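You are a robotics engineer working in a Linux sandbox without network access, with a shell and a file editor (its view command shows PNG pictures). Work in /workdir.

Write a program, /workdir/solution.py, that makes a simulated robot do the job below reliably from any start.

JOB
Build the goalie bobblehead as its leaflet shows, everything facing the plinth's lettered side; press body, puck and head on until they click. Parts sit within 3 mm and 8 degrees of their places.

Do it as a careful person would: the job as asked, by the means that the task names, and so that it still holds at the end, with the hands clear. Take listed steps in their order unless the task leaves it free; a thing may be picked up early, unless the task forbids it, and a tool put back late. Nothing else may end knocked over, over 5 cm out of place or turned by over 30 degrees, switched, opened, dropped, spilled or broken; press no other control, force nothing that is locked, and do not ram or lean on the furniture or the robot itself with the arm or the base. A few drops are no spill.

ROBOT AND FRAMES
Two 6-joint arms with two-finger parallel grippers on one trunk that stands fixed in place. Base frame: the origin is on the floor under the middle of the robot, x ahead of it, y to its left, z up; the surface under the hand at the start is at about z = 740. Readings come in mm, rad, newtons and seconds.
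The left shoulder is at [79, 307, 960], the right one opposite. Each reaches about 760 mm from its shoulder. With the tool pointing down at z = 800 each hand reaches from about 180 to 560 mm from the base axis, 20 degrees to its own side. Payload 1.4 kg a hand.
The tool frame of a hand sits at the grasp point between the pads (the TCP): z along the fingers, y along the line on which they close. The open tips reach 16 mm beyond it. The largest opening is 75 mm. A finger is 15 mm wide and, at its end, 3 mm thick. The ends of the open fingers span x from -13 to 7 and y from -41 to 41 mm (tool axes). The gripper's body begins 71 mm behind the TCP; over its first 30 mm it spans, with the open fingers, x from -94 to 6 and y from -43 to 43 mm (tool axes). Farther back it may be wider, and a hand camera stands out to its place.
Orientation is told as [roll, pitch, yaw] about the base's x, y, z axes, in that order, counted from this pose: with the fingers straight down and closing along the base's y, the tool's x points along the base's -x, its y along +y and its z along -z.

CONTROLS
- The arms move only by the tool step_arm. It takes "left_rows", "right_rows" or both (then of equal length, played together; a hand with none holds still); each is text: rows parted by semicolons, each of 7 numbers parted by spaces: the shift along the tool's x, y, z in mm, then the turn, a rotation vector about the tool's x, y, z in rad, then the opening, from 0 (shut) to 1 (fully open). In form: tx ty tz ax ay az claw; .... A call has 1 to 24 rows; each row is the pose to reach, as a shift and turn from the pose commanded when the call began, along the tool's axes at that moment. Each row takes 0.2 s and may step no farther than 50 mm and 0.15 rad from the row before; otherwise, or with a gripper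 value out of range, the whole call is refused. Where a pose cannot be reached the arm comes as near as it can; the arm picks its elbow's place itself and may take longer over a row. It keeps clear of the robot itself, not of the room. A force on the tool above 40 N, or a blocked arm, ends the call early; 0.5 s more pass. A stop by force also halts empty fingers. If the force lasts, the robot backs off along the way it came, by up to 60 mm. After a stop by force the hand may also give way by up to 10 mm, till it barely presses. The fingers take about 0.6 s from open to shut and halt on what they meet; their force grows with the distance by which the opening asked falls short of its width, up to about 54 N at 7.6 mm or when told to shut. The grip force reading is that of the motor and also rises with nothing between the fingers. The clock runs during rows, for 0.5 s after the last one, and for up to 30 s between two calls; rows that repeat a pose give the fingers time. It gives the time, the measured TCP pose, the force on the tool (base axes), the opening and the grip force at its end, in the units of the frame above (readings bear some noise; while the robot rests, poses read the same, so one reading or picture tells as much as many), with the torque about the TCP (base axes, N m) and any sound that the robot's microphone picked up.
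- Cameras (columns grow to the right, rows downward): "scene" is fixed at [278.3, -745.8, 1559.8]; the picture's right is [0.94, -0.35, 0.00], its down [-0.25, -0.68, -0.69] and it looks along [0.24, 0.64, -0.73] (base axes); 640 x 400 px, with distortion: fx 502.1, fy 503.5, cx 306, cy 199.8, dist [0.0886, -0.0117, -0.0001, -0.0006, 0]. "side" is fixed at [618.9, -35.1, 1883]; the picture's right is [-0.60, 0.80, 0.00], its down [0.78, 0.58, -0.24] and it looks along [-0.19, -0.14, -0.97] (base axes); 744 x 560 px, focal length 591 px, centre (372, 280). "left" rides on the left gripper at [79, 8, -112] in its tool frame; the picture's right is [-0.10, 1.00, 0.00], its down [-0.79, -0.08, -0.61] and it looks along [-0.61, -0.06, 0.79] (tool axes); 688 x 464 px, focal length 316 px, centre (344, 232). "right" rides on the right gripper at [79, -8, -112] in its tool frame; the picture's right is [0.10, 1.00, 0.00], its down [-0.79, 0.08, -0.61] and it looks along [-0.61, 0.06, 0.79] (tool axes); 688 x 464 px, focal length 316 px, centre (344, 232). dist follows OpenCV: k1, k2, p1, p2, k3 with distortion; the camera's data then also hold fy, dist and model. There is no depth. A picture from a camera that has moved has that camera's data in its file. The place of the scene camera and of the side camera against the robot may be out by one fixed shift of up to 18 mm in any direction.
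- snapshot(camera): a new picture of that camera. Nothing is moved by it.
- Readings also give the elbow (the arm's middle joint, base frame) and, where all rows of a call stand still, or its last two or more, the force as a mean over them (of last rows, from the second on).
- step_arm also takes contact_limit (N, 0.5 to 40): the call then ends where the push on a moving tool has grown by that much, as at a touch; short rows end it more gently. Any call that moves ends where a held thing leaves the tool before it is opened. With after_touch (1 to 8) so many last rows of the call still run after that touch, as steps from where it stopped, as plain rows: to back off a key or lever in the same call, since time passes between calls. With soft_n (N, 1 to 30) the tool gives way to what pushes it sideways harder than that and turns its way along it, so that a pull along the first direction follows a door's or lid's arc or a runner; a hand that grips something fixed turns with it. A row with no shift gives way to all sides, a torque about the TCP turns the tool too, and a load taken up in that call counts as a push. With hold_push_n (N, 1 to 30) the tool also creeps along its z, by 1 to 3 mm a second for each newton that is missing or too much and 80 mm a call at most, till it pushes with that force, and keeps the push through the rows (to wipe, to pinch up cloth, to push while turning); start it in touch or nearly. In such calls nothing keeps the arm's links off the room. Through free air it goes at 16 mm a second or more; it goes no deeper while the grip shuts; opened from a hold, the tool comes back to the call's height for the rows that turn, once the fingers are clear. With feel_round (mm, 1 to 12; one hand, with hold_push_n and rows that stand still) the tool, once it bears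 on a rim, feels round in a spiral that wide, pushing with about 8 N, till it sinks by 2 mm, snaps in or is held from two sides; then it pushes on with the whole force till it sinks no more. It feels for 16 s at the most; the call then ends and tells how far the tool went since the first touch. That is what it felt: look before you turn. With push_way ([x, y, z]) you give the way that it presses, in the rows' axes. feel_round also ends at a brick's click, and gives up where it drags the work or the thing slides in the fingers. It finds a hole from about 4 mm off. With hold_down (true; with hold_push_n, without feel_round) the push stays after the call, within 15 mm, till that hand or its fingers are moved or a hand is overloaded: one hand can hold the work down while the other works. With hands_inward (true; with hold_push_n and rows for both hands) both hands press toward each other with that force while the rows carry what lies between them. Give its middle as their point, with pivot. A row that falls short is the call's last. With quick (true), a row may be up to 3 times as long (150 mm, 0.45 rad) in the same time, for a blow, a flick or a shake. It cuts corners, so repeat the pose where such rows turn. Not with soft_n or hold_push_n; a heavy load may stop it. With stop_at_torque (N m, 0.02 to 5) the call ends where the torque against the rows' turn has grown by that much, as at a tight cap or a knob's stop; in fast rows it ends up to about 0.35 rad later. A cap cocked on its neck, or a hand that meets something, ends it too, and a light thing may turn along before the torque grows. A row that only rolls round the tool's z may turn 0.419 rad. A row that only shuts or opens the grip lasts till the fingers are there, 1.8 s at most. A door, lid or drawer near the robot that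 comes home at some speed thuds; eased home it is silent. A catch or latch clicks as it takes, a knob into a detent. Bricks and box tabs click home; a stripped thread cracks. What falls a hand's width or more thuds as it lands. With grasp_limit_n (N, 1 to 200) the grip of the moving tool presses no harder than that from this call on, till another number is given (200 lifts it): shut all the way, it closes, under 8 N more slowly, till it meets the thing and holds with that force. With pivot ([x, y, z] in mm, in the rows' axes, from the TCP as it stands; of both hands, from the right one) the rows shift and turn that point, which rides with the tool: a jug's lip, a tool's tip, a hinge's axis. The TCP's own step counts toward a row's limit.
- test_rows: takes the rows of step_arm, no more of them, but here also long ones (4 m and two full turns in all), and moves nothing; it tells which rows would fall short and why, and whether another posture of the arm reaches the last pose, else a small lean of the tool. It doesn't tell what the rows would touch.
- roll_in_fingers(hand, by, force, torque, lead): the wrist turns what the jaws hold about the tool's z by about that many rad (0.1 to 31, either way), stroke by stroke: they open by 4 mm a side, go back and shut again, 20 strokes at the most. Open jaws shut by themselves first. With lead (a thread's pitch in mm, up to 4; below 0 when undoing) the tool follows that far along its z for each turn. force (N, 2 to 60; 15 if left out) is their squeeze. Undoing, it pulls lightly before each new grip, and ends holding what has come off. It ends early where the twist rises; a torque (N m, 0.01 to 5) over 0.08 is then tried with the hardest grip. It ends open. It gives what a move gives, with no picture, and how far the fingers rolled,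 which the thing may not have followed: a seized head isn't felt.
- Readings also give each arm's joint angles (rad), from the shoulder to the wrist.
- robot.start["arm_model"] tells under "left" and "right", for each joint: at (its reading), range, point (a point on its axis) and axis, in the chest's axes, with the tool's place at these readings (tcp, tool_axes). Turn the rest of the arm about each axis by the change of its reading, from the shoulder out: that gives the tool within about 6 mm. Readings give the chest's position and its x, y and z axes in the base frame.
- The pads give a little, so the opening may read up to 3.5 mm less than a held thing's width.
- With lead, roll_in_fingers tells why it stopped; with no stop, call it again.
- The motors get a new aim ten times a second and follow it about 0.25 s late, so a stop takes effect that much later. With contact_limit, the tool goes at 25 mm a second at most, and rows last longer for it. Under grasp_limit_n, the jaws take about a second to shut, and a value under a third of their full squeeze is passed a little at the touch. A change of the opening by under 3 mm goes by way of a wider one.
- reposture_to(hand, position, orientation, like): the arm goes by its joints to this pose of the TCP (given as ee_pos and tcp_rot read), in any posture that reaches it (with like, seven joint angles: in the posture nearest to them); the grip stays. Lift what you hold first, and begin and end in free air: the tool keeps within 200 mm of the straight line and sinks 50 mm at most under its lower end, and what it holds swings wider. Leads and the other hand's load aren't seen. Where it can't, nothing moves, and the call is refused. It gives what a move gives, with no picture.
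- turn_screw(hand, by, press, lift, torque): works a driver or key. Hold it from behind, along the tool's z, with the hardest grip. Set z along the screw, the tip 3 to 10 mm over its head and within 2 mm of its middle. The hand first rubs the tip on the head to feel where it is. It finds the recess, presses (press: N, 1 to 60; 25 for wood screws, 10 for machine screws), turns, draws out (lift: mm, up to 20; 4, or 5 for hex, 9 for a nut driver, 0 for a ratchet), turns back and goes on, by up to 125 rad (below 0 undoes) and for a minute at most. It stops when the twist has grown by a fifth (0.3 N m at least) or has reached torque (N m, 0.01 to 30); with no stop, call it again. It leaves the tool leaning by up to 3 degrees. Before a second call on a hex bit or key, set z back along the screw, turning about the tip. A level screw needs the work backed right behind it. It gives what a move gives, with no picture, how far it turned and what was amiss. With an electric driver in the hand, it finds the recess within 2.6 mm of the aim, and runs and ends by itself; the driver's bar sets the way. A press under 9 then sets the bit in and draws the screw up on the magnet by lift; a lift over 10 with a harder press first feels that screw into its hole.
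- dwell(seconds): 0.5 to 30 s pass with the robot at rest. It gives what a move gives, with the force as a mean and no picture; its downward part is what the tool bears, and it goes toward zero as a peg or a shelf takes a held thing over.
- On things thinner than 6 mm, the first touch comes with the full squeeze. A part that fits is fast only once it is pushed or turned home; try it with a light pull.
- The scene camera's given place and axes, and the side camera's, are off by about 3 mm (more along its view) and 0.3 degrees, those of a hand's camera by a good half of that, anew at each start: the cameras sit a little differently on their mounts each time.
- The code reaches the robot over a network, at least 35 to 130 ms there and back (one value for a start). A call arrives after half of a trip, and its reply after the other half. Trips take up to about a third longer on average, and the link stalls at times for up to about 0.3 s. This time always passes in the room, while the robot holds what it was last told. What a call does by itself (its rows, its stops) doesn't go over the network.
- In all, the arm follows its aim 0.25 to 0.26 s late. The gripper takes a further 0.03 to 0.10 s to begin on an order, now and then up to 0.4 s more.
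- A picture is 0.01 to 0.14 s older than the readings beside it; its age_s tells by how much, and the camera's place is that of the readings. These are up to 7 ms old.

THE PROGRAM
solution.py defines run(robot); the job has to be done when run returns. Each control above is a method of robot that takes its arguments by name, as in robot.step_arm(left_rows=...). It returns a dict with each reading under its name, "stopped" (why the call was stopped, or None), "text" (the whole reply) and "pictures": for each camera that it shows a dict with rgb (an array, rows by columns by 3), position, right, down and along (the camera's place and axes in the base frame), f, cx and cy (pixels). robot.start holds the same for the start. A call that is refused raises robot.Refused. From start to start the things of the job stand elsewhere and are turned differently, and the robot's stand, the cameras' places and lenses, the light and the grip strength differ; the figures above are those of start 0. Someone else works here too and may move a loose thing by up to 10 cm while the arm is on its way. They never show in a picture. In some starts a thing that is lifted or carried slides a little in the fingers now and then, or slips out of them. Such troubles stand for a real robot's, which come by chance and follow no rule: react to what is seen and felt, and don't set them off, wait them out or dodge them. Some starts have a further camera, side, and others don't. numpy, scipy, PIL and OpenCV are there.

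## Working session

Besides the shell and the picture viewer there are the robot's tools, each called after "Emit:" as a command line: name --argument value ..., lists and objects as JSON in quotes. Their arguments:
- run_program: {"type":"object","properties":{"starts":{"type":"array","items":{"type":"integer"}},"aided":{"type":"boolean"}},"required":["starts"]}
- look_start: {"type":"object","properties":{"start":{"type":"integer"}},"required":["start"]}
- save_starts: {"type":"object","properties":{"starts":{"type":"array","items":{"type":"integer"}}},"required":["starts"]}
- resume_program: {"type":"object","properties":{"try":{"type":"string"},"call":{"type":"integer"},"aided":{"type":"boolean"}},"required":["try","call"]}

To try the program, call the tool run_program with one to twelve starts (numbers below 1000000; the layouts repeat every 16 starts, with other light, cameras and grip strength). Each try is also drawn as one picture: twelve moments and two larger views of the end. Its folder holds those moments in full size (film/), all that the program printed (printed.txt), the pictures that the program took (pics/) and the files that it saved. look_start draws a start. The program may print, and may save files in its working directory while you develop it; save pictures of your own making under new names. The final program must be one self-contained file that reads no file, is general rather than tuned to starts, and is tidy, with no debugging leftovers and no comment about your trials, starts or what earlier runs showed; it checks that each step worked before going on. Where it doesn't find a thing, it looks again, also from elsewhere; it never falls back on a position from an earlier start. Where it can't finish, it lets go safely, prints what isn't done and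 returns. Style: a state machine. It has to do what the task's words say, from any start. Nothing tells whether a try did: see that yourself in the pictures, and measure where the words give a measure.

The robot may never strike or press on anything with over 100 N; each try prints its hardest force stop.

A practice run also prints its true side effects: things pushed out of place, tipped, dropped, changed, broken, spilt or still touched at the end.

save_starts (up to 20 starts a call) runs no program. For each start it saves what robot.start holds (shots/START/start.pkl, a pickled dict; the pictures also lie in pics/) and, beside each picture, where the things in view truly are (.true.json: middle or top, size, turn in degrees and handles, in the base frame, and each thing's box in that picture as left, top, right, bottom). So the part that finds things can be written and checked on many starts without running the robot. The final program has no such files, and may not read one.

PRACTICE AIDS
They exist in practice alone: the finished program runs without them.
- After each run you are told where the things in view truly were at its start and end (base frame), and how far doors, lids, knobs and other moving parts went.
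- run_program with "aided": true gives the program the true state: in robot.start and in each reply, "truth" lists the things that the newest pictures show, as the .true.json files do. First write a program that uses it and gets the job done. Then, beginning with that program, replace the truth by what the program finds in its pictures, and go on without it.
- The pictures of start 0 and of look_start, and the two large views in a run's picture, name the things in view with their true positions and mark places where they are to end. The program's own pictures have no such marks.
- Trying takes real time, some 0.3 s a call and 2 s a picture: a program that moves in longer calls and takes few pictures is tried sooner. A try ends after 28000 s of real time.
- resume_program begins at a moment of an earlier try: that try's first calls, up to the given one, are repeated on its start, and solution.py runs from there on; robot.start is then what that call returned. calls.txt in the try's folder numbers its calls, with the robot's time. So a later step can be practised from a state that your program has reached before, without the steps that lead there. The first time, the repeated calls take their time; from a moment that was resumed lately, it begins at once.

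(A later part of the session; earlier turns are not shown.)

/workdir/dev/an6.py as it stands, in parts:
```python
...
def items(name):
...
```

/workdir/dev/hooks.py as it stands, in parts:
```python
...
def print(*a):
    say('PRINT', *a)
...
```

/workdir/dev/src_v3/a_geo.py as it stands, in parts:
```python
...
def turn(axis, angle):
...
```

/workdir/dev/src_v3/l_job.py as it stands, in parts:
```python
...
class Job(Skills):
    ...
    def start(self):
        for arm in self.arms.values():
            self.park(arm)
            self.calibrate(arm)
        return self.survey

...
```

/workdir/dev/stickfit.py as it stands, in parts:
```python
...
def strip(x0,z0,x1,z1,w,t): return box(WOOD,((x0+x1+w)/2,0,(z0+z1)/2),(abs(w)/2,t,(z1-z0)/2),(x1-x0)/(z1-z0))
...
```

```bash
cd /workdir && cat > /tmp/mont.py <<'E'
import sys,cv2,numpy as np
d=sys.argv[1]; fs=sys.argv[2:]
ims=[]
for f in fs:
    im=cv2.imread(f'{d}/pics/{f}.png'); im=(255*(im/255)**.55).astype(np.uint8)
    im=cv2.rotate(im,cv2.ROTATE_180)
    im=cv2.resize(im,(516,348),interpolation=cv2.INTER_AREA); cv2.putText(im,f,(4,18),0,.6,(0,255,255)); ims.append(im)
while len(ims)%3: ims.append(ims[0]*0)
cv2.imwrite('/tmp/m.png',np.vstack([np.hstack(ims[i:i+3]) for i in range(0,len(ims),3)]))
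E
python3 /tmp/mont.py runs/033_start106 183_right 188_left 194_right 195_right 197_right 200_right 202_right 209_right 211_right 215_right 217_right 219_right; cp /tmp/m.png /tmp/m1.png; python3 /tmp/mont.py runs/033_start106 222_right 224_right 227_right 232_right 234_right 237_right; grep snapshot runs/033_start106/calls.txt | sed -n 44,64p | tr '\n' ';'
```

```text
144 323.3 s snapshot;151 332.5 s snapshot;154 336.8 s snapshot;159 352.2 s snapshot;164 366.8 s snapshot;165 368.1 s snapshot;167 371.6 s snapshot;169 375.8 s snapshot;171 378.8 s snapshot;178 389.3 s snapshot;180 392.8 s snapshot;183 398.4 s snapshot;185 402.2 s snapshot;187 405.9 s snapshot;190 411.5 s snapshot;192 415.3 s snapshot;194 418.9 s snapshot;199 428.7 s snapshot;201 434.0 s snapshot;203 451.1 s snapshot;222 500.6 s snapshot;
```

View /tmp/m1.png

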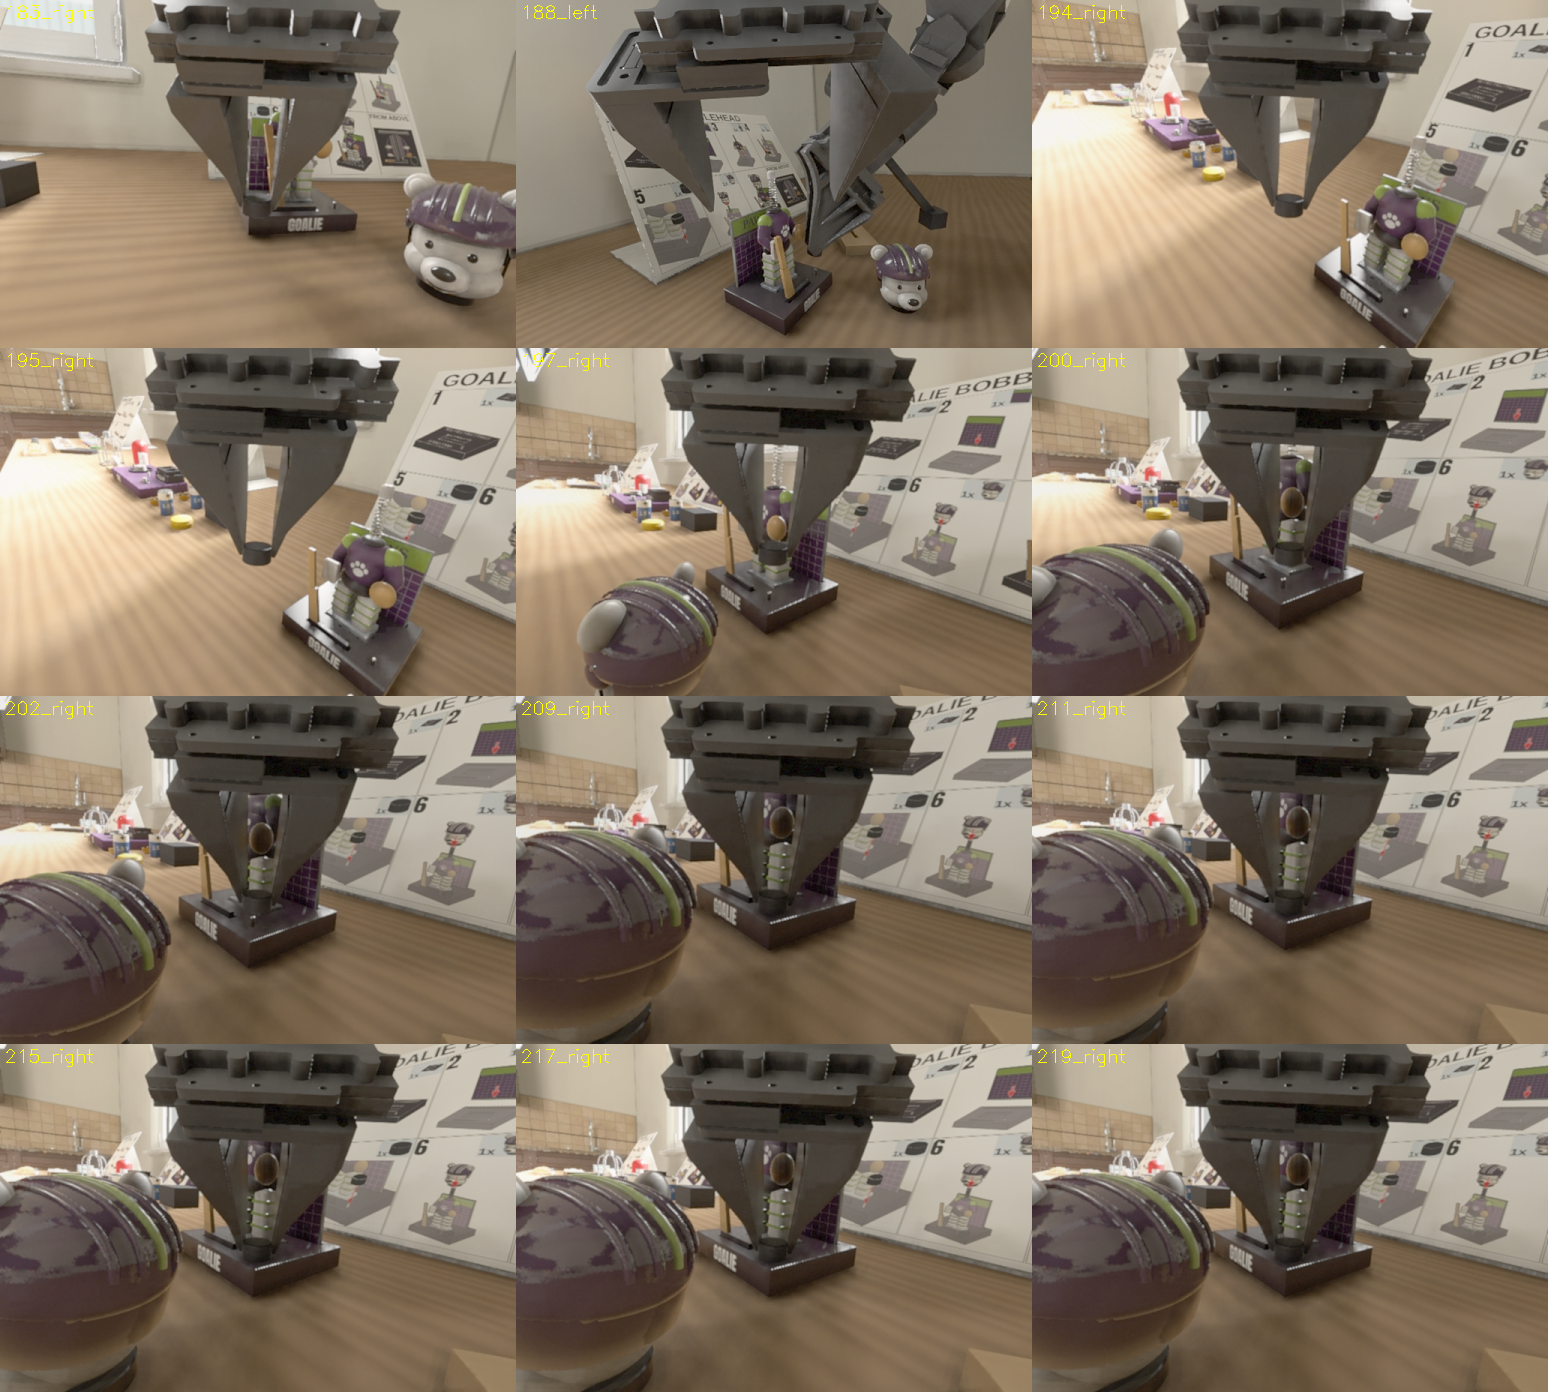

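View /tmp/m.png

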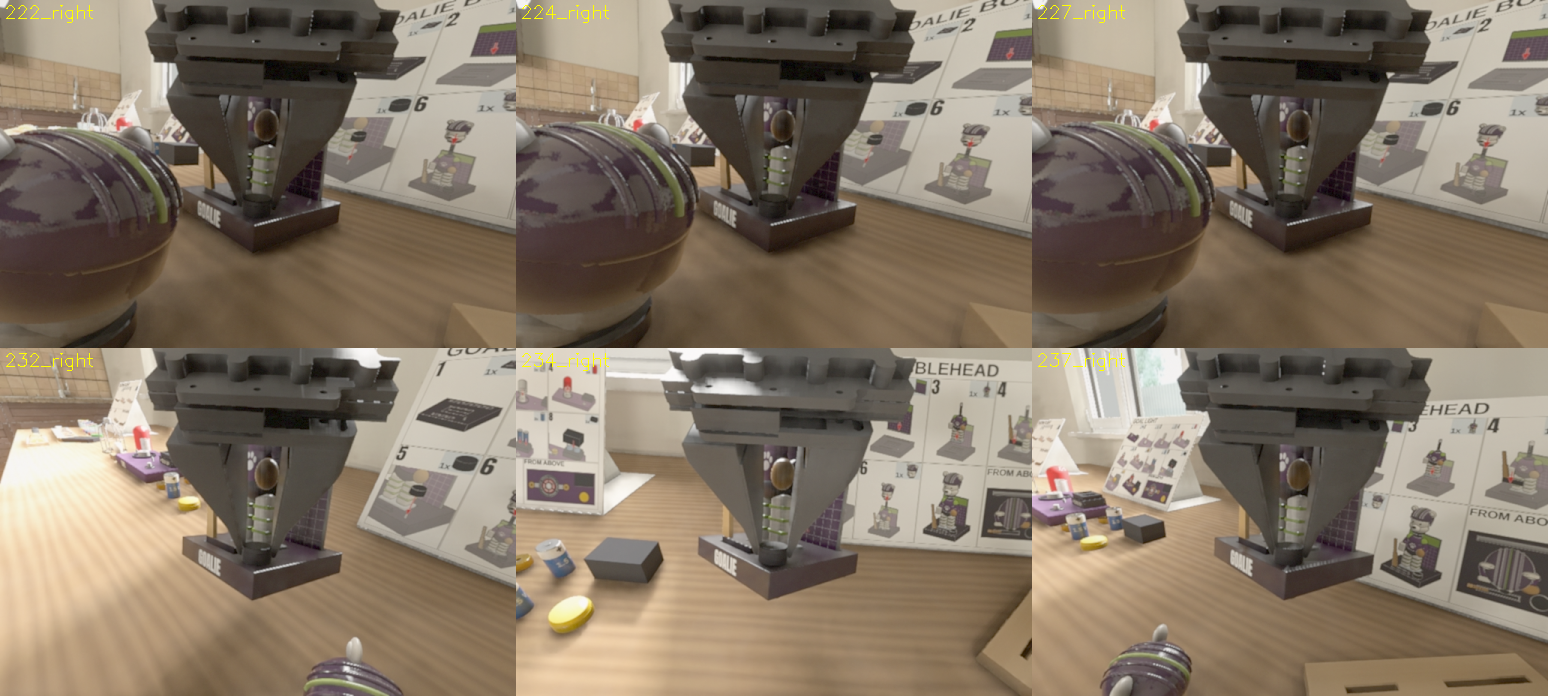

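```bash
cd /workdir && cat > solution.py <<'E'
def run(robot):
    print(robot.start['text'][-700:])
    r = robot.snapshot(camera='right')
    print('SNAP TEXT:', r['text'][-500:])
    for t in r.get('truth') or []:
        if 'puck' in t['name'] or 'plinth' in t['name'] or 'body' in t['name']: print({k: v for k, v in t.items() if k != 'box'})
E
```

```text
(no output)
```

Emit:
resume_program --try "033_start106" --call 193 --aided true

```text
start 106: the program ran to its end; ended at 419 s after 1 calls; force stops 0; side effects: bh puck is still touched; picture: runs/034_start106/film.png
truly, at the start (base frame, mm): backdrop board middle [503.0, -459.0, 791.0], turned -51.0 degrees; goalie stick middle [438.0, -379.0, 787.0], turned -51.0 degrees; goalie body middle [509.0, -36.0, 786.0], turned -20.0 degrees; tiny puck middle [371.0, -153.0, 745.0], turned 17.0 degrees; polar bear head middle [338.0, -256.0, 772.0], turned -57.0 degrees; neck spring middle [511.0, -31.0, 855.0], turned to -0.0 degrees (shut 0.0, open 10.0); slotted rest middle [473.0, -422.0, 748.0], turned -51.0 degrees; yellow button cap middle [430.0, 120.0, 749.0], turned -90.0 degrees; bobblehead plinth middle [455.0, -200.0, 752.0], turned -90.0 degrees; blue battery middle [430.0, 188.0, 765.0], turned -90.0 degrees; battery cover middle [510.0, 100.0, 758.0], turned -90.0 degrees; blue battery middle [495.0, 188.0, 765.0], turned -90.0 degrees; thumb nut middle [430.0, 250.0, 747.0], turned -90.0 degrees; thumb nut middle [495.0, 250.0, 747.0], turned -90.0 degrees; goalie bobblehead leaflet middle [705.0, -329.0, 873.0], turned -89.0 degrees; small cherry jar middle [-85.0, -572.0, 773.0], turned 180.0 degrees
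truly, at the end (base frame, mm): backdrop board middle [488.0, -200.0, 791.0], turned -89.0 degrees; goalie stick middle [422.0, -189.0, 789.0], turned -90.0 degrees; goalie body middle [448.0, -201.0, 798.0], turned -90.0 degrees; tiny puck middle [425.0, -234.0, 763.0], turned 79.0 degrees; polar bear head middle [338.0, -256.0, 772.0], turned -57.0 degrees; bobblehead plinth middle [454.0, -201.0, 752.0], turned -89.0 degrees; neck spring middle [453.0, -201.0, 866.0], turned to -0.0 degrees (shut 0.0, open 10.0); slotted rest middle [473.0, -422.0, 748.0], turned -52.0 degrees; goalie bobblehead leaflet middle [705.0, -329.0, 873.0], turned -89.0 degrees; battery cover middle [510.0, 100.0, 758.0], turned -90.0 degrees; goal light base middle [470.0, 437.0, 769.0], turned -90.0 degrees; yellow button cap middle [430.0, 120.0, 749.0], turned -90.0 degrees; thumb nut middle [430.0, 250.0, 747.0], turned -90.0 degrees; blue battery middle [430.0, 188.0, 765.0], turned -90.0 degrees; bulb rest middle [435.0, 635.0, 749.0], turned -90.0 degrees; thumb nut middle [495.0, 250.0, 747.0], turned -90.0 degrees
truly, parts that move: neck spring turns from 0 (shut) to 10 (open) degrees: -0 at the start, -0 to 0.1 on the way, -0 at the end
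, -0.389, 0.612]
left_contact_force: [1.2, -0.6, 0.5]
left_moment: [0.07, -0.03, 0.06]
left_width: 75.1
left_grip_force: 0.0
left_joint angles: [-0.607, -0.358, 0.0, 1.911, 1.201, 1.567, 0.005]
left_elbow: [-1.8, 257.3, 1210.0]
right_ee_pos: [418.4, -240.0, 778.2]
right_tcp_rot: [-0.042, -0.78, 0.813]
right_contact_force: [-0.6, 1.8, 11.9]
right_moment: [0.04, 0.07, -0.05]
right_width: 16.5
right_grip_force: 55.6
right_joint angles: [0.009, 0.394, 0.0, 2.449, -0.33, 1.073, -0.623]
right_elbow: [180.9, -299.4, 1203.8]
right joints allow a turn about the tool's z of: [2.793, -1.396]
chest position: [-0.2, 0.1, 959.8]
chest axes: [[1.0, 0.0, 0.0001], [0.0, 1.0, -0.0001], [-0.0001, 0.0001, 1.0]]
SNAP TEXT: taken
{'name': 'goalie body', 'centre': [448.0, -201.0, 798.0], 'size': [64.0, 35.0, 93.0], 'yaw': -90.0, 'tilt': 0, 'foot_top_z': [751.0, 844.0]}
{'name': 'tiny puck', 'centre': [425.0, -234.0, 763.0], 'size': [18.0, 18.0, 10.0], 'yaw': 79.0, 'tilt': 3, 'foot_top_z': [757.0, 769.0]}
{'name': 'bobblehead plinth', 'centre': [454.0, -201.0, 752.0], 'size': [96.0, 86.0, 24.0], 'yaw': -89.0, 'tilt': 0, 'foot_top_z': [740.0, 765.0]}
```

```bash
cd /workdir && cat src/a_geo.py > solution.py && cat >> solution.py <<'E'
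def run(robot):
    r = robot.start
    roll, pitch, yaw = r['right_tcp_rot']
    R = (turn('z', yaw) @ turn('y', pitch) @ turn('x', roll) @ turn('y', np.pi))[:3, :3]
    def show(r):
        extra = [l for l in r['text'].splitlines() if not l.startswith(('time', 'left_', 'right_', 'chest')) and l.strip() and 'joints allow' not in l]
        print(r['right_ee_pos'], r['right_tcp_rot'], r['right_contact_force'], extra)
    show(r)
    for i in range(6):
        d = R.T @ [0, 0, -6]
        r = robot.step_arm(right_rows=';'.join('%.3f %.3f %.3f 0 0 0 0' % tuple(d * t) for t in (.5, 1, 1)))
        show(r)
        if 'snap' in r['text']: break
    r = robot.snapshot(camera='right')
    for t in r.get('truth') or []:
        if 'puck' in t['name'] or 'plinth' in t['name'] or 'body' in t['name']: print({k: v for k, v in t.items() if k != 'box'})
E
grep -n "FINGERS_DOWN =" src/*.py; cat src/b_models.py src/i_plan.py; grep -h "TEXT" runs/03[012]*/log.txt | sed 's/^\[[0-9]*\] //' | cut -c1-160 | sed -E 's/[0-9]+(\.[0-9]+)?/N/g' | sort | uniq -c | sort -rn | head -20
```

```text
src/a_geo.py:93:FINGERS_DOWN = turn('y', np.pi)


# ---------------------------------------------------------------- the kit

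def slot(x, y, z, half_length, half_width):
    return box(HOLE, (x, y, z), (half_length, half_width, 0.02))


def body_solids():
    solids = (box(GREY, (0, 0, 4.6), (20, 12, 4.6)) + ball(BLACK, (0, 0, 49.8), (19, 12.5, 10.6))
              + ball(PURPLE, (0, 0, 69.1), (19.5, 13.5, 24.7)) + ball(WHITE, (0, -14, 65.8), (4.4, 0.3, 3.6))
              + box(WHITE, (-21.2, -17.9, 57.6), (6.9, 2.4, 9.7)) + ball(ORANGE, (22, -16, 59.8), (9, 6.3, 10.1))
              + ball(BLACK, (0, 0, 90.1), (8.8, 8.8, 3.1)) + rod(STEEL, (0, 0, 92), (0, 0, 126), 4)
              + rod(WHITE, (0, 0, 126.4), (0, 0, 135.6), 4.4))
    for s in (-1, 1):
        elbow = (22.9 * s, -2.2, 65.9)
        solids += (box(WHITE, (10.5 * s, -1, 28.1), (6.9, 7.8, 18.9)) + ball(GREEN, (16.1 * s, 0, 80.9), (8.3, 8.3, 9))
                   + rod(PURPLE, (18.6 * s, 0, 78.8), elbow, 6.4) + ball(PURPLE, elbow, 6.4)
                   + rod(PURPLE, elbow, (21.3 * s, -14.1, 58.4), 5.5)
                   + ball(WHITE, (5.8 * s, -14, 69.8), (1.8, 0.3, 2.3))
                   + ball(WHITE, (2.2 * s, -14, 73.2), (1.8, 0.3, 2.3)))
        for z in (19, 28, 37):
            solids += box(GREEN, (10.5 * s, -1, z), (8.1, 9, 0.8))
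    return solids


def head_solids():
    solids = (rod(BLACK, (0, 0, 0), (0, 0, 6.1), 13.9) + ball(WHITE, (0, 0, 29.9), (21, 20.2, 25))
              + ball(WHITE, (0, -17.2, 17.9), (10.5, 10.9, 9)) + ball(BLACK, (0, -27.1, 20.5), (4.6, 2.8, 2.5))
              + ball(PURPLE, (0, 1.2, 44.8), (23.6, 26.3, 18.1)) + ball(PURPLE, (0, 4.7, 39.5), (22.8, 22.5, 13.8))
              + rod(PURPLE, (0, 3.4, 22.9), (0, 3.4, 41.2), 19.7))
    for s in (-1, 1):
        solids += (ball(WHITE, (21.1 * s, -0.6, 57.2), (8.5, 3.7, 8.6)) + ball(WHITE, (6.9 * s, -4, 18.4), 14.4)
                   + ball(BLACK, (8.5 * s, -18.6, 30.3), 1.8) + ball(PURPLE, (22.4 * s, -3.7, 37), (1.4, 5.8, 5.3)))
    stripe = [(0, 0.2 - 28.1 * np.cos(a), 42.1 + 21.2 * np.sin(a)) for a in np.radians(np.linspace(22, 178, 9))]
    for a, b in zip(stripe, stripe[1:]):
        solids += rod(GREEN, a, b, 1.1)
    return solids


SHAPES = {name: Shape(solids) for name, solids in {
    'plinth': (box(GLOSS, (0, 0, 10.35), (47.95, 43, 7.65)) + slot(0, 34, 18, 37.45, 2.9) + slot(0, 0, 18, 21.2, 13.05)
               + slot(-6, -31, 18, 21.35, 3.1) + rod(STEEL, (33, -29, 18), (33, -29, 24), 1.35)),
    'rest': box(WOOD, (0, 0, 8), (100, 25, 8)) + slot(47.5, 0, 16, 37, 2.5) + slot(-50.5, 0, 16, 21, 2.5),
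    'backdrop': (box(GREY, (0, 0, 45), (35.55, 2, 44.55)) + box(PURPLE, (0, -2, 37.7), (35.3, 0.02, 32.7))
                 + box(GREEN, (0, -2, 79.95), (35.5, 0.02, 9.55))),
    'body': body_solids(),
    'stick': (box(BLACK, (0, 0, 6.17), (20, 2, 6.17)) + box(WOOD, (-23.65, 0, 46.15), (2.4, 1.85, 33.8), -0.163)
              + box(WOOD, (-16.4, 0, 28.8), (3.25, 1.85, 16.45), -0.238)
              + box(WOOD, (-24, 0, 62.6), (1.5, 1.85, 17.35), -0.198)),
    'puck': rod(BLACK, (0, 0, 0), (0, 0, 10), 8.9),
    'head': head_solids()}.items()}

# The thin light lines of the net that is printed on the backdrop, as pairs of ends.
NET = np.array([[(x, -2, 6), (x, -2, 66)] for x in 7.79 * np.arange(-3.5, 4)]
               + [[(-34, -2, z), (34, -2, z)] for z in 10.7 + 8 * np.arange(8)])

# A seat: what a part goes on, where it ends, how far it slides in, and whether it clicks.
Seat = namedtuple('Seat', 'base pose depth clicks')
IN_REST = {'backdrop': Seat('rest', shift(47.5, 0, 6), 10, False),
           'stick': Seat('rest', shift(-50.5, 0, 7), 9, False)}
SEATS = {'backdrop': Seat('plinth', shift(0, 34, 6), 12, False),    # in the leaflet's order
         'body': Seat('plinth', shift(0, 0, 11), 7, True),
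         'stick': Seat('plinth', shift(-6, -31, 9), 9, False),
         'puck': Seat('plinth', shift(33, -29, 18), 6, True),
         'head': Seat('body', shift(0, 0, 100.5), 35.5, True)}

# The point by which a thing is looked for: its middle, the backdrop's for the rest, the blade's for the stick.
MARKS = {name: shape.middle for name, shape in SHAPES.items()}
MARKS.update(rest=np.array([47.5, 0, 30]), stick=np.array([0, 0, 6.0]))

# The directions of a part that may point down when it has fallen.
DOWN = {'backdrop': [(0, 1, 0), (0, -1, 0), (0, 0, -1)],
        'stick': [(0, 1, 0), (0, -1, 0), (0, 0, -1)],
        'puck': [(0, 1, 0)],
        'body': [(0, 1, 0), (0, -1, -0.25), (1, 0.3, -0.2), (-1, 0.3, -0.2), (1, -0.6, -0.3), (-1, -0.6, -0.3)],
        'head': [way for way in itertools.product((-1, 0, 1), repeat=3) if any(way)]}


# ---------------------------------------------------------------- choosing grips

# A hold: the point between the pads, the lean of the closing line, the sides to come from, the spot of
# the pads that meets the point, the width there, the opening before and after, its drawback, and the
# slope on which the hand comes in, if not along its fingers.
Hold = namedtuple('Hold', 'centre lean spins pad width opening cost slope', defaults=[None])
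Grip = namedtuple('Grip', 'hand width opening way path cost')
Leg = namedtuple('Leg', 'part side grip start seat cost swept')
PITCHES = (0.1, 0.25, 0.4, 0.55, 0.7, 0.85, 1.0, 1.1, 1.2, 1.28, 1.35, 1.42)
ODD_PITCHES = (*np.arange(-3.05, 0, 0.15), *np.arange(1.55, 3.15, 0.15))
HOLDS = {
    'backdrop': [Hold((0, 0, 50), 0, (0, np.pi), (-2, 0, 3), 72, WIDEST, 0, 0),
                 Hold((0, 0, 65), 0, (0, np.pi), (-2, 0, 3), 72, WIDEST, 0.5, 0),
                 Hold((0, 0, 80), 0, (0, np.pi), (-2, 0, 3), 72, WIDEST, 1.5, 0),
                 Hold((0, 0, 84), 0, (0,), (2, 0, 10), 72, WIDEST, 4, np.pi / 2),
                 Hold((0, 0, 84), 0, (-0.1, 0.1), (2, 0, 8), 72, WIDEST, 7, np.pi / 2)],
    'body': [Hold((0, -2, 66), 0, (0, np.pi), (-2, 0, 6), 58.6, WIDEST, 0),
             Hold((0, 0, 81), 0, (0, np.pi), (-2, 0, 6), 52, WIDEST, 3),
             Hold((0, 0, 72), 0, (np.pi / 2, -np.pi / 2), (0, 0, 10), 27, 60, 3)],
    'stick': [Hold((-19.3, 0, 34), -0.19, (0, np.pi), (0, 0, 10), 9.6, 26, 3),
              Hold((-24.1, 0, 54), -0.18, (0, np.pi), (0, 0, 10), 6.4, 26, 0.5),
              Hold((-27.3, 0, 72), -0.18, (0, np.pi), (-1.2, 0, 11), 5.8, 26, 1.5)],
    'puck': [Hold((0, 0, 7), 0, (0,), (3.5, 0, 13.5), 18, 32, 0),
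             Hold((0, 0, 4), 0, (0,), (2.5, 0, 14.5), 18, 32, 5)],
    'head': [Hold((0, 1, 43), 0, [spin], (-2, 0, 4), 47 + 6 * np.sin(spin) ** 2, WIDEST, 0) for spin in ROUND]}

# For a part that has fallen: spots at the very tips of the pads, and a hold on the body's shins.
TIP_PADS = {'backdrop': (-0.5, 0, 15), 'stick': (-0.5, 0, 15), 'body': (0, 0, 11)}
FALLEN_HOLDS = {'body': [Hold((0, -1, 32), 0, (np.pi / 2, -np.pi / 2), (-2, 0, 6), 18, 45, 5)]}


def entries(touch, slant):
    """Ways for a hand to come round a part that it could touch from that far, as (distance, turn, step aside).

    The backdrop leaves the fingers just 2 mm a side, so on a slant they pass its edges one after the other.
    """
    if not slant:
        return [[(touch + 34, 0, 0), (touch + 9, 0, 0), (0.6 * touch + 5, 0, 0), (0, 0, 0)]]
    steps = ((44, -3), (19, -3), (1, -3), (-1, 2), (-17, 2))
    return [[(touch + more, 0.25 * s, aside * s) for more, aside in steps] + [(0, 0, 0)] for s in (-1, 1)]


@functools.lru_cache(None)
def grips(name, fallen):
    """The grips on a part. Each comes in along `way`, through the poses of `path`, told from the last."""
    shape, holds, found = SHAPES[name], HOLDS[name], []
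    if fallen and name in TIP_PADS:
        holds = [hold._replace(pad=pad, cost=hold.cost + extra, slope=None)
                 for hold in holds for pad, extra in ((hold.pad, 0), (TIP_PADS[name], 2))] + FALLEN_HOLDS.get(name, [])
    for hold in holds:
        for spin, pitch in itertools.product(hold.spins, PITCHES + ODD_PITCHES * fallen):
            facing = shift(*hold.centre) @ turn('y', hold.lean) @ turn('z', np.pi / 2 + spin)
            hand = facing @ turn('y', -pitch) @ FINGERS_DOWN @ shift(*-np.array(hold.pad))
            way = hand[:3, 2] if hold.slope is None else (facing @ turn('y', hold.slope))[:3, 0]
            spheres, shut, room = hand_spheres(hold.opening), hand_spheres(hold.width), (hold.opening - hold.width) / 2
            passing = apply(hand, spheres[:, :3]) - np.arange(0, 90, 4.0)[:, None, None] * way
            gap = shape.distance(passing, spheres[:, 3]).min(1)
            if gap.min() > min(4, room - 0.6) and shape.distance(apply(hand, shut[:, :3]), shut[:, 3]).min() > -3.5:
                for entry in entries(4.0 * np.flatnonzero(gap < room + 3).max(initial=3) - 3, hold.slope == 0):
                    path = [turn('z', slant) @ shift(*-distance * way) @ hand @ shift(y=aside)
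                            for distance, slant, aside in entry]
                    found.append(Grip(hand, hold.width, hold.opening, way, inv(hand) @ path, hold.cost))
    return found


def lift(name):
    return 20 + max(15, SEATS[name].depth)


def pitch_of(hand):
    return np.arctan2(-hand[..., 2, 0], -hand[..., 2, 2])


def strain(q):
    """How much worse than an easy one each posture is; infinite where it is out of reach."""
    margin = LINKAGE.margin(q)
    return np.where(margin > 0.07, 30 * np.maximum(0, 0.35 - margin) ** 2 + 0.5 * q[..., 4] ** 2
                    + 15 * np.maximum(0, 1.15 - q[..., 2]) ** 2, np.inf)


def blind(belief, side, hand):
    """Whether the camera of a hand that has this pose on a part fails to see the part's foot from above."""
    camera = hand @ belief.local[side + ' camera']
    _, down, ahead = apply(inv(camera), -10 * UP)
    return down < -0.67 * ahead or unit(camera[:3, 3])[2] < 0.2


def on_table(T):
    return Seat('world', T, 0, False)


def lays(belief, name):
    """The ways to put a part on the table between legs: upright, as it lies now, or half turned over."""
    down = -belief.pose(name)[2, :3]
    lying = belief.parent[name] == 'world' and down[2] > -0.95
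    if name in IN_REST:
        return [SHAPES[name].lying((0, np.sign(down[1]) or 1, 0))] * int(lying)
    downs = [down] * int(lying) + [down * [1, 1, 0] + [0, 0.01, 0]] * int(down[2] > 0.3)
    return [np.eye(4)] + [SHAPES[name].lying(each) for each in downs]


def tips_over(belief, name):
    """The poses from which a flat part that lies the wrong way up falls on to a better side when let go."""
    _, back, top = -belief.pose(name)[2, :3]
    if belief.parent[name] == 'world' and name in IN_REST and back < -0.7:
        return [shift(y=-45) @ SHAPES[name].lying((0, 0.2, -1))]
    if belief.parent[name] == 'world' and name == 'puck' and top > -0.7:
        return [SHAPES[name].lying((0, s, 0.38 if top > 0.7 else -1.3)) for s in (-1, 1)]
    return []


class Planner:
    """Finds the cheapest way of a part to its seat, in legs between which it is put on the table."""

    def __init__(self, belief, ground, failures):
        self.belief, self.ground, self.failures = belief, ground, failures

    def places(self, name, scene, vacate):
        """Free places on the table, each facing all ways."""
        spots = self.ground.spots(scene)
        if vacate is not None:
            low = vacate[vacate[:, 2] - vacate[:, 3] < TABLE + SHAPES[name].high[2] + 25]
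            spots = spots[(cdist(spots[:, :2], low[:, :2]) - low[:, 3]).min(1, initial=99) > 55]
        if self.belief.pose(name)[2, 2] < 0.95:    # a fallen part has many more grips to be weighed
            spots = spots[::1 + len(spots) // 30]
        return stand(spots[:, :1], spots[:, 1:2], heading(self.belief.pose('plinth')) + ROUND[::2]).reshape(-1, 4, 4)

    def where(self, seat):
        """A seat's pose in the world, once the parts before it are on."""
        if seat.base in SEATS:
            return self.where(SEATS[seat.base]) @ seat.pose
        return seat.pose if seat.base == 'world' else self.belief.pose(seat.base) @ seat.pose

    def effort(self, name, side, grip, poses):
        """The cost of one grip on a part at each of these poses, whatever else stands there."""
        hands, cost, spheres = poses @ grip.hand, np.full(len(poses), np.inf), hand_spheres(grip.opening)
        k = (hands[:, 2, :3] @ spheres[:, :3].T - spheres[:, 3]).min(1) + hands[:, 2, 3] > TABLE - 1
        k &= (poses[:, 2, :3] @ grip.way < 0.1) & (hands[:, 2, 2] < 0)
        k &= (poses[:, 2, 2] < 0.95) | (pitch_of(hands) > -0.8)
        cost[k] = strain(self.belief.posture(side, hands[k])) + 3 * (pitch_of(hands[k]) - 0.45) ** 2
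        return cost + grip.cost / 2 + 4 * self.failures.count((name, side, grip.hand.tolist()))

    def swept(self, side, grip, postures):
        """The spheres that an arm fills in these postures."""
        centres, radii = self.belief.spheres(side, postures, hand_spheres(grip.opening))
        return np.c_[centres.reshape(-1, 3), np.tile(radii, len(centres))]

    def leg(self, name, ignored=(), vacate=None, held=None, anyhow=False):
        """The first leg of the way. With `held`, a side and a grip, the part is in that grip already.

        With `vacate`, spheres that another way sweeps, the leg ends on the table and clear of them.
        With `anyhow`, it just takes the part, as it lies, to where it is easier to get at.
        """
        belief, spins = self.belief, turn('z', ROUND if name == 'puck' else ROUND[:1])
        rooms = {side: Room(belief, self.ground, side, [name, *ignored], parked=True) for side in SIDES}
        places = self.places(name, rooms['left'].scene, vacate)
        drops = [shift(z=8) @ SHAPES[name].lying(-belief.pose(name)[2, :3])] if anyhow else tips_over(belief, name)
        starts, goals = belief.pose(name) @ spins, [on_table(T) for lay in drops for T in places @ lay]
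        goals = goals or [SEATS[name]._replace(pose=T) for T in SEATS[name].pose @ spins]
        seats = [*map(on_table, starts), *goals, *(on_table(T) for lay in lays(belief, name) for T in places @ lay)]
        poses, ends = np.array([self.where(seat) for seat in seats]), len(starts) + np.arange(len(goals))
        options = [held] * bool(held) + list(itertools.product(SIDES, grips(name, bool(starts[0, 2, 2] < 0.95))))
        cost, postures = np.transpose([self.effort(name, *option, poses) for option in options]), {}
        if goals[0].depth:
            cost[ends] = 2 * cost[ends] + [0 if pitch_of(grip.hand) > 0 else np.inf for _, grip in options]
        if held:
            cost[:len(starts)], cost[0, 0], postures[0, 0] = np.inf, 0, belief.joints[held[0]][None]
        useful = np.isfinite(cost).any(0)
        cost, options = cost[:, useful], list(itertools.compress(options, useful))
        unchecked = np.ones_like(cost)
        for tries in range(2000 if options else 0):    # the room is checked only for chains that promise most
            total, path = cheapest(cost + unchecked * max(0, tries - 40) / 25, len(starts), ends, vacate is None)
            if total == np.inf:
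                break
            if all(pair in postures for pair in path):
                (start, k), (end, _) = path[:2]
                swept = np.vstack([self.swept(*options[pair[1]], postures[pair]) for pair in path])
                return Leg(name, *options[k], poses[start], seats[end], total, swept)
            for i, k in set(path) - set(postures):
                side, grip = options[k]
                hand = poses[i] @ grip.hand
                way = [hand, *hand @ grip.path[:-1], *shift(z=[15, lift(name)]) @ hand]
                q = postures[i, k] = belief.posture(side, np.array(way))
                gap = rooms[side].clearance(q, hand_spheres(grip.opening)).min()
                sight = rooms[side].sight(hand, poses[i][:3, 3] + 12 * UP if seats[i].depth else hand[:3, 3])
                cost[i, k] += max(0, 14 - gap) ** 2 / 25 + max(0, 4 - gap) ** 2
                cost[i, k] += 14 if seats[i].depth and blind(belief, side, grip.hand) else 5 * np.clip(8 - sight, 0, 8)
                if gap < 0 or LINKAGE.margin(q).min() < 0.04:
                    cost[i, k] = np.inf
            unchecked[tuple(zip(*path))] = 0
        return None

    def in_the_way(self, leg, name, movable):
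        """The movable part that spoils the way of another, if any, and the room that this way needs."""
        ideal = self.leg(name, movable) if movable else None
        if not ideal or (leg and leg.cost < ideal.cost + 4):
            return None, None
        gaps = [shape.distance(apply(inv(T), ideal.swept[:, :3]), ideal.swept[:, 3]).min()
                for shape, T in self.belief.scene('world', movable)]
        return movable[np.argmin(gaps)], ideal.swept


def cheapest(cost, starts, ends, direct):
    """The best chain of up to five legs in a table of costs (poses by grips), as pairs of pose and grip."""
    poses, options = (np.arange(n) for n in cost.shape)
    reached, trail, best = np.where(poses < starts, 0, np.inf), [], (np.inf, [])
    for legs in range(5):
        origin = (reached[:, None] + cost).argmin(0)
        held = reached[origin] + cost[origin, options] + 12
        if held.min() >= best[0]:
            break
        choice = (held + cost).argmin(1)
        reached = held[choice] + cost[poses, choice]
        trail.append((origin, choice))
        end, path = ends[reached[ends].argmin()], []
        total = reached[end] if legs or direct else np.inf
        for origin, choice in trail[::-1]:
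            path = [(origin[choice[end]], choice[end]), (end, choice[end])] + path
            end = path[0][0]
        best = min(best, (total, path))
        reached[:ends[-1] + 1] = np.inf
    return best
     34 TEXT heard: snap
      1 TEXT heard: pop
```

Emit:
resume_program --try "033_start106" --call 193 --aided true

```text
start 106: the program ran to its end; ended at 427 s after 7 calls; force stops 1, the hardest at 41 N; side effects: bh puck is still touched; picture: runs/035_start106/film.png
truly, at the start (base frame, mm): backdrop board middle [503.0, -459.0, 791.0], turned -51.0 degrees; goalie stick middle [438.0, -379.0, 787.0], turned -51.0 degrees; goalie body middle [509.0, -36.0, 786.0], turned -20.0 degrees; tiny puck middle [371.0, -153.0, 745.0], turned 17.0 degrees; polar bear head middle [338.0, -256.0, 772.0], turned -57.0 degrees; neck spring middle [511.0, -31.0, 855.0], turned to -0.0 degrees (shut 0.0, open 10.0); slotted rest middle [473.0, -422.0, 748.0], turned -51.0 degrees; yellow button cap middle [430.0, 120.0, 749.0], turned -90.0 degrees; bobblehead plinth middle [455.0, -200.0, 752.0], turned -90.0 degrees; blue battery middle [430.0, 188.0, 765.0], turned -90.0 degrees; battery cover middle [510.0, 100.0, 758.0], turned -90.0 degrees; blue battery middle [495.0, 188.0, 765.0], turned -90.0 degrees; thumb nut middle [430.0, 250.0, 747.0], turned -90.0 degrees; thumb nut middle [495.0, 250.0, 747.0], turned -90.0 degrees; goalie bobblehead leaflet middle [705.0, -329.0, 873.0], turned -89.0 degrees; small cherry jar middle [-85.0, -572.0, 773.0], turned 180.0 degrees
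truly, at the end (base frame, mm): backdrop board middle [488.0, -200.0, 791.0], turned -89.0 degrees; goalie stick middle [423.0, -189.0, 789.0], turned -90.0 degrees; goalie body middle [448.0, -200.0, 798.0], turned -90.0 degrees; tiny puck middle [425.0, -234.0, 763.0], turned 79.0 degrees; polar bear head middle [338.0, -256.0, 772.0], turned -57.0 degrees; bobblehead plinth middle [454.0, -200.0, 752.0], turned -89.0 degrees; neck spring middle [454.0, -200.0, 866.0], turned to 0.0 degrees (shut 0.0, open 10.0); slotted rest middle [473.0, -422.0, 748.0], turned -52.0 degrees; goalie bobblehead leaflet middle [705.0, -329.0, 873.0], turned -89.0 degrees; battery cover middle [510.0, 100.0, 758.0], turned -90.0 degrees; goal light base middle [470.0, 437.0, 769.0], turned -90.0 degrees; yellow button cap middle [430.0, 120.0, 749.0], turned -90.0 degrees; thumb nut middle [430.0, 250.0, 747.0], turned -90.0 degrees; blue battery middle [430.0, 188.0, 765.0], turned -90.0 degrees; bulb rest middle [435.0, 635.0, 749.0], turned -90.0 degrees; thumb nut middle [495.0, 250.0, 747.0], turned -90.0 degrees
truly, parts that move: neck spring turns from 0 (shut) to 10 (open) degrees: -0 at the start, -0 to -0 on the way, 0 at the end
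[418.4, -240.0, 778.2] [-0.042, -0.78, 0.813] [-0.6, 1.8, 11.9] []
[418.6, -240.0, 778.0] [-0.042, -0.782, 0.813] [-3.0, 1.1, 19.7] []
[419.1, -240.2, 777.5] [-0.033, -0.793, 0.81] [-5.9, -0.3, 24.7] []
[417.9, -240.1, 773.6] [-0.019, -0.792, 0.801] [-6.7, -3.0, 28.2] []
[417.4, -238.8, 772.6] [-0.007, -0.804, 0.799] [-10.2, -3.5, 33.3] []
[420.9, -236.9, 780.8] [0.0, -0.843, 0.801] [-5.6, -2.6, 9.8] ['stops so far: 1, the hardest at 41 N', 'stopped in row 3 (right hand): the force on the tool passed its limit at 41 N (the readings are from after the stop); the commanded pose is now the measured one']
[420.9, -236.7, 780.4] [0.0, -0.844, 0.801] [-6.1, -2.0, 13.7] ['stops so far: 1, the hardest at 41 N']
{'name': 'goalie body', 'centre': [448.0, -200.0, 798.0], 'size': [64.0, 35.0, 93.0], 'yaw': -90.0, 'tilt': 0, 'foot_top_z': [751.0, 844.0]}
{'name': 'tiny puck', 'centre': [425.0, -234.0, 763.0], 'size': [18.0, 18.0, 10.0], 'yaw': 79.0, 'tilt': 1, 'foot_top_z': [758.0, 768.0]}
{'name': 'bobblehead plinth', 'centre': [454.0, -200.0, 752.0], 'size': [96.0, 86.0, 24.0], 'yaw': -89.0, 'tilt': 0, 'foot_top_z': [740.0, 765.0]}
```

```bash
cd /workdir && cat > solution.py <<'E'
def run(robot):
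    def show(r):
        extra = [l for l in r['text'].splitlines() if not l.startswith(('time', 'left_', 'right_', 'chest')) and l.strip() and 'joints allow' not in l]
        print(r.get('right_ee_pos'), r.get('right_contact_force'), extra)
    show(robot.start)
    r = robot.snapshot(camera='right')
    for t in r.get('truth') or []:
        if 'puck' in t['name']: print({k: v for k, v in t.items() if k != 'box'})
    import time; time.sleep(3)
    show(robot.dwell(seconds=1))
    r = robot.snapshot(camera='right')
    for t in r.get('truth') or []:
        if 'puck' in t['name']: print({k: v for k, v in t.items() if k != 'box'})
E
```

```text
(no output)
```

Emit:
resume_program --try "033_start106" --call 182 --aided true

```text
start 106: the program ran to its end; ended at 403 s after 3 calls; force stops 0; side effects: bh puck is still touched; picture: runs/036_start106/film.png
truly, at the start (base frame, mm): backdrop board middle [503.0, -459.0, 791.0], turned -51.0 degrees; goalie stick middle [438.0, -379.0, 787.0], turned -51.0 degrees; goalie body middle [509.0, -36.0, 786.0], turned -20.0 degrees; tiny puck middle [371.0, -153.0, 745.0], turned 17.0 degrees; polar bear head middle [338.0, -256.0, 772.0], turned -57.0 degrees; neck spring middle [511.0, -31.0, 855.0], turned to -0.0 degrees (shut 0.0, open 10.0); slotted rest middle [473.0, -422.0, 748.0], turned -51.0 degrees; yellow button cap middle [430.0, 120.0, 749.0], turned -90.0 degrees; bobblehead plinth middle [455.0, -200.0, 752.0], turned -90.0 degrees; blue battery middle [430.0, 188.0, 765.0], turned -90.0 degrees; battery cover middle [510.0, 100.0, 758.0], turned -90.0 degrees; blue battery middle [495.0, 188.0, 765.0], turned -90.0 degrees; thumb nut middle [430.0, 250.0, 747.0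], turned -90.0 degrees; thumb nut middle [495.0, 250.0, 747.0], turned -90.0 degrees; goalie bobblehead leaflet middle [705.0, -329.0, 873.0], turned -89.0 degrees; small cherry jar middle [-85.0, -572.0, 773.0], turned 180.0 degrees
truly, at the end (base frame, mm): backdrop board middle [488.0, -200.0, 791.0], turned -89.0 degrees; goalie stick middle [423.0, -189.0, 789.0], turned -90.0 degrees; goalie body middle [448.0, -200.0, 798.0], turned -90.0 degrees; tiny puck middle [425.0, -234.0, 763.0], turned 79.0 degrees; polar bear head middle [338.0, -256.0, 772.0], turned -57.0 degrees; bobblehead plinth middle [454.0, -200.0, 752.0], turned -89.0 degrees; neck spring middle [454.0, -200.0, 866.0], turned to 0.0 degrees (shut 0.0, open 10.0); slotted rest middle [473.0, -422.0, 748.0], turned -52.0 degrees; goalie bobblehead leaflet middle [705.0, -329.0, 873.0], turned -89.0 degrees; battery cover middle [510.0, 100.0, 758.0], turned -90.0 degrees; goal light base middle [470.0, 437.0, 769.0], turned -90.0 degrees; yellow button cap middle [430.0, 120.0, 749.0], turned -90.0 degrees; thumb nut middle [430.0, 250.0, 747.0], turned -90.0 degrees; blue battery middle [430.0, 188.0, 765.0], turned -90.0 degrees; bulb rest middle [435.0, 635.0, 749.0], turned -90.0 degrees; thumb nut middle [495.0, 250.0, 747.0], turned -90.0 degrees
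truly, parts that move: neck spring turns from 0 (shut) to 10 (open) degrees: -0 at the start, -0 to 0.1 on the way, 0 at the end
[421.0, -237.7, 780.7] [-1.2, -0.9, 7.1] []
{'name': 'tiny puck', 'centre': [425.0, -234.0, 763.0], 'size': [18.0, 18.0, 10.0], 'yaw': 79.0, 'tilt': 2, 'foot_top_z': [758.0, 769.0]}
[421.0, -237.7, 780.7] [-0.7, 0.6, 5.8] []
{'name': 'tiny puck', 'centre': [425.0, -234.0, 763.0], 'size': [18.0, 18.0, 10.0], 'yaw': 79.0, 'tilt': 2, 'foot_top_z': [758.0, 769.0]}
```

Emit:
resume_program --try "033_start106" --call 181 --aided true

```text
start 106: the program ran to its end; ended at 401 s after 3 calls; force stops 0; side effects: bh puck is still touched; picture: runs/037_start106/film.png
truly, at the start (base frame, mm): backdrop board middle [503.0, -459.0, 791.0], turned -51.0 degrees; goalie stick middle [438.0, -379.0, 787.0], turned -51.0 degrees; goalie body middle [509.0, -36.0, 786.0], turned -20.0 degrees; tiny puck middle [371.0, -153.0, 745.0], turned 17.0 degrees; polar bear head middle [338.0, -256.0, 772.0], turned -57.0 degrees; neck spring middle [511.0, -31.0, 855.0], turned to -0.0 degrees (shut 0.0, open 10.0); slotted rest middle [473.0, -422.0, 748.0], turned -51.0 degrees; yellow button cap middle [430.0, 120.0, 749.0], turned -90.0 degrees; bobblehead plinth middle [455.0, -200.0, 752.0], turned -90.0 degrees; blue battery middle [430.0, 188.0, 765.0], turned -90.0 degrees; battery cover middle [510.0, 100.0, 758.0], turned -90.0 degrees; blue battery middle [495.0, 188.0, 765.0], turned -90.0 degrees; thumb nut middle [430.0, 250.0, 747.0], turned -90.0 degrees; thumb nut middle [495.0, 250.0, 747.0], turned -90.0 degrees; goalie bobblehead leaflet middle [705.0, -329.0, 873.0], turned -89.0 degrees; small cherry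 jar middle [-85.0, -572.0, 773.0], turned 180.0 degrees
truly, at the end (base frame, mm): backdrop board middle [488.0, -200.0, 791.0], turned -89.0 degrees; goalie stick middle [423.0, -189.0, 789.0], turned -90.0 degrees; goalie body middle [448.0, -200.0, 798.0], turned -90.0 degrees; tiny puck middle [425.0, -234.0, 763.0], turned 79.0 degrees; polar bear head middle [338.0, -256.0, 772.0], turned -57.0 degrees; bobblehead plinth middle [454.0, -200.0, 752.0], turned -89.0 degrees; neck spring middle [454.0, -200.0, 866.0], turned to 0.0 degrees (shut 0.0, open 10.0); slotted rest middle [473.0, -422.0, 748.0], turned -52.0 degrees; goalie bobblehead leaflet middle [705.0, -329.0, 873.0], turned -89.0 degrees; battery cover middle [510.0, 100.0, 758.0], turned -90.0 degrees; goal light base middle [470.0, 437.0, 769.0], turned -90.0 degrees; yellow button cap middle [430.0, 120.0, 749.0], turned -90.0 degrees; thumb nut middle [430.0, 250.0, 747.0], turned -90.0 degrees; blue battery middle [430.0, 188.0, 765.0], turned -90.0 degrees; bulb rest middle [435.0, 635.0, 749.0], turned -90.0 degrees; thumb nut middle [495.0, 250.0, 747.0], turned -90.0 degrees
truly, parts that move: neck spring turns from 0 (shut) to 10 (open) degrees: -0 at the start, -0 to 0.1 on the way, 0 at the end
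[420.8, -236.7, 780.4] [-0.1, -1.5, 8.8] []
{'name': 'tiny puck', 'centre': [425.0, -234.0, 763.0], 'size': [18.0, 18.0, 10.0], 'yaw': 79.0, 'tilt': 2, 'foot_top_z': [758.0, 769.0]}
[420.8, -236.7, 780.4] [0.4, -1.0, 7.0] []
{'name': 'tiny puck', 'centre': [425.0, -234.0, 763.0], 'size': [18.0, 18.0, 10.0], 'yaw': 79.0, 'tilt': 2, 'foot_top_z': [758.0, 769.0]}
```

Emit:
resume_program --try "033_start106" --call 180 --aided true

```text
start 106: the program ran to its end; ended at 398 s after 3 calls; force stops 0; side effects: bh puck is still touched; picture: runs/038_start106/film.png
truly, at the start (base frame, mm): backdrop board middle [503.0, -459.0, 791.0], turned -51.0 degrees; goalie stick middle [438.0, -379.0, 787.0], turned -51.0 degrees; goalie body middle [509.0, -36.0, 786.0], turned -20.0 degrees; tiny puck middle [371.0, -153.0, 745.0], turned 17.0 degrees; polar bear head middle [338.0, -256.0, 772.0], turned -57.0 degrees; neck spring middle [511.0, -31.0, 855.0], turned to -0.0 degrees (shut 0.0, open 10.0); slotted rest middle [473.0, -422.0, 748.0], turned -51.0 degrees; yellow button cap middle [430.0, 120.0, 749.0], turned -90.0 degrees; bobblehead plinth middle [455.0, -200.0, 752.0], turned -90.0 degrees; blue battery middle [430.0, 188.0, 765.0], turned -90.0 degrees; battery cover middle [510.0, 100.0, 758.0], turned -90.0 degrees; blue battery middle [495.0, 188.0, 765.0], turned -90.0 degrees; thumb nut middle [430.0, 250.0, 747.0], turned -90.0 degrees; thumb nut middle [495.0, 250.0, 747.0], turned -90.0 degrees; goalie bobblehead leaflet middle [705.0, -329.0, 873.0], turned -89.0 degrees; small cherry jar middle [-85.0, -572.0, 773.0], turned 180.0 degrees
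truly, at the end (base frame, mm): backdrop board middle [488.0, -200.0, 791.0], turned -89.0 degrees; goalie stick middle [423.0, -189.0, 789.0], turned -90.0 degrees; goalie body middle [448.0, -200.0, 798.0], turned -90.0 degrees; tiny puck middle [425.0, -234.0, 763.0], turned 79.0 degrees; polar bear head middle [338.0, -256.0, 772.0], turned -57.0 degrees; bobblehead plinth middle [454.0, -200.0, 752.0], turned -89.0 degrees; neck spring middle [454.0, -200.0, 866.0], turned to 0.0 degrees (shut 0.0, open 10.0); slotted rest middle [473.0, -422.0, 748.0], turned -52.0 degrees; goalie bobblehead leaflet middle [705.0, -329.0, 873.0], turned -89.0 degrees; battery cover middle [510.0, 100.0, 758.0], turned -90.0 degrees; goal light base middle [470.0, 437.0, 769.0], turned -90.0 degrees; yellow button cap middle [430.0, 120.0, 749.0], turned -90.0 degrees; thumb nut middle [430.0, 250.0, 747.0], turned -90.0 degrees; blue battery middle [430.0, 188.0, 765.0], turned -90.0 degrees; bulb rest middle [435.0, 635.0, 749.0], turned -90.0 degrees; thumb nut middle [495.0, 250.0, 747.0], turned -90.0 degrees
truly, parts that move: neck spring turns from 0 (shut) to 10 (open) degrees: -0 at the start, -0 to 0.1 on the way, 0 at the end
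[421.2, -236.2, 781.9] [2.3, 1.9, 2.3] ['taken']
{'name': 'tiny puck', 'centre': [425.0, -234.0, 763.0], 'size': [18.0, 18.0, 10.0], 'yaw': 79.0, 'tilt': 2, 'foot_top_z': [758.0, 769.0]}
[420.7, -236.3, 781.1] [0.9, -0.4, 5.5] []
{'name': 'tiny puck', 'centre': [425.0, -234.0, 763.0], 'size': [18.0, 18.0, 10.0], 'yaw': 79.0, 'tilt': 2, 'foot_top_z': [758.0, 769.0]}
```

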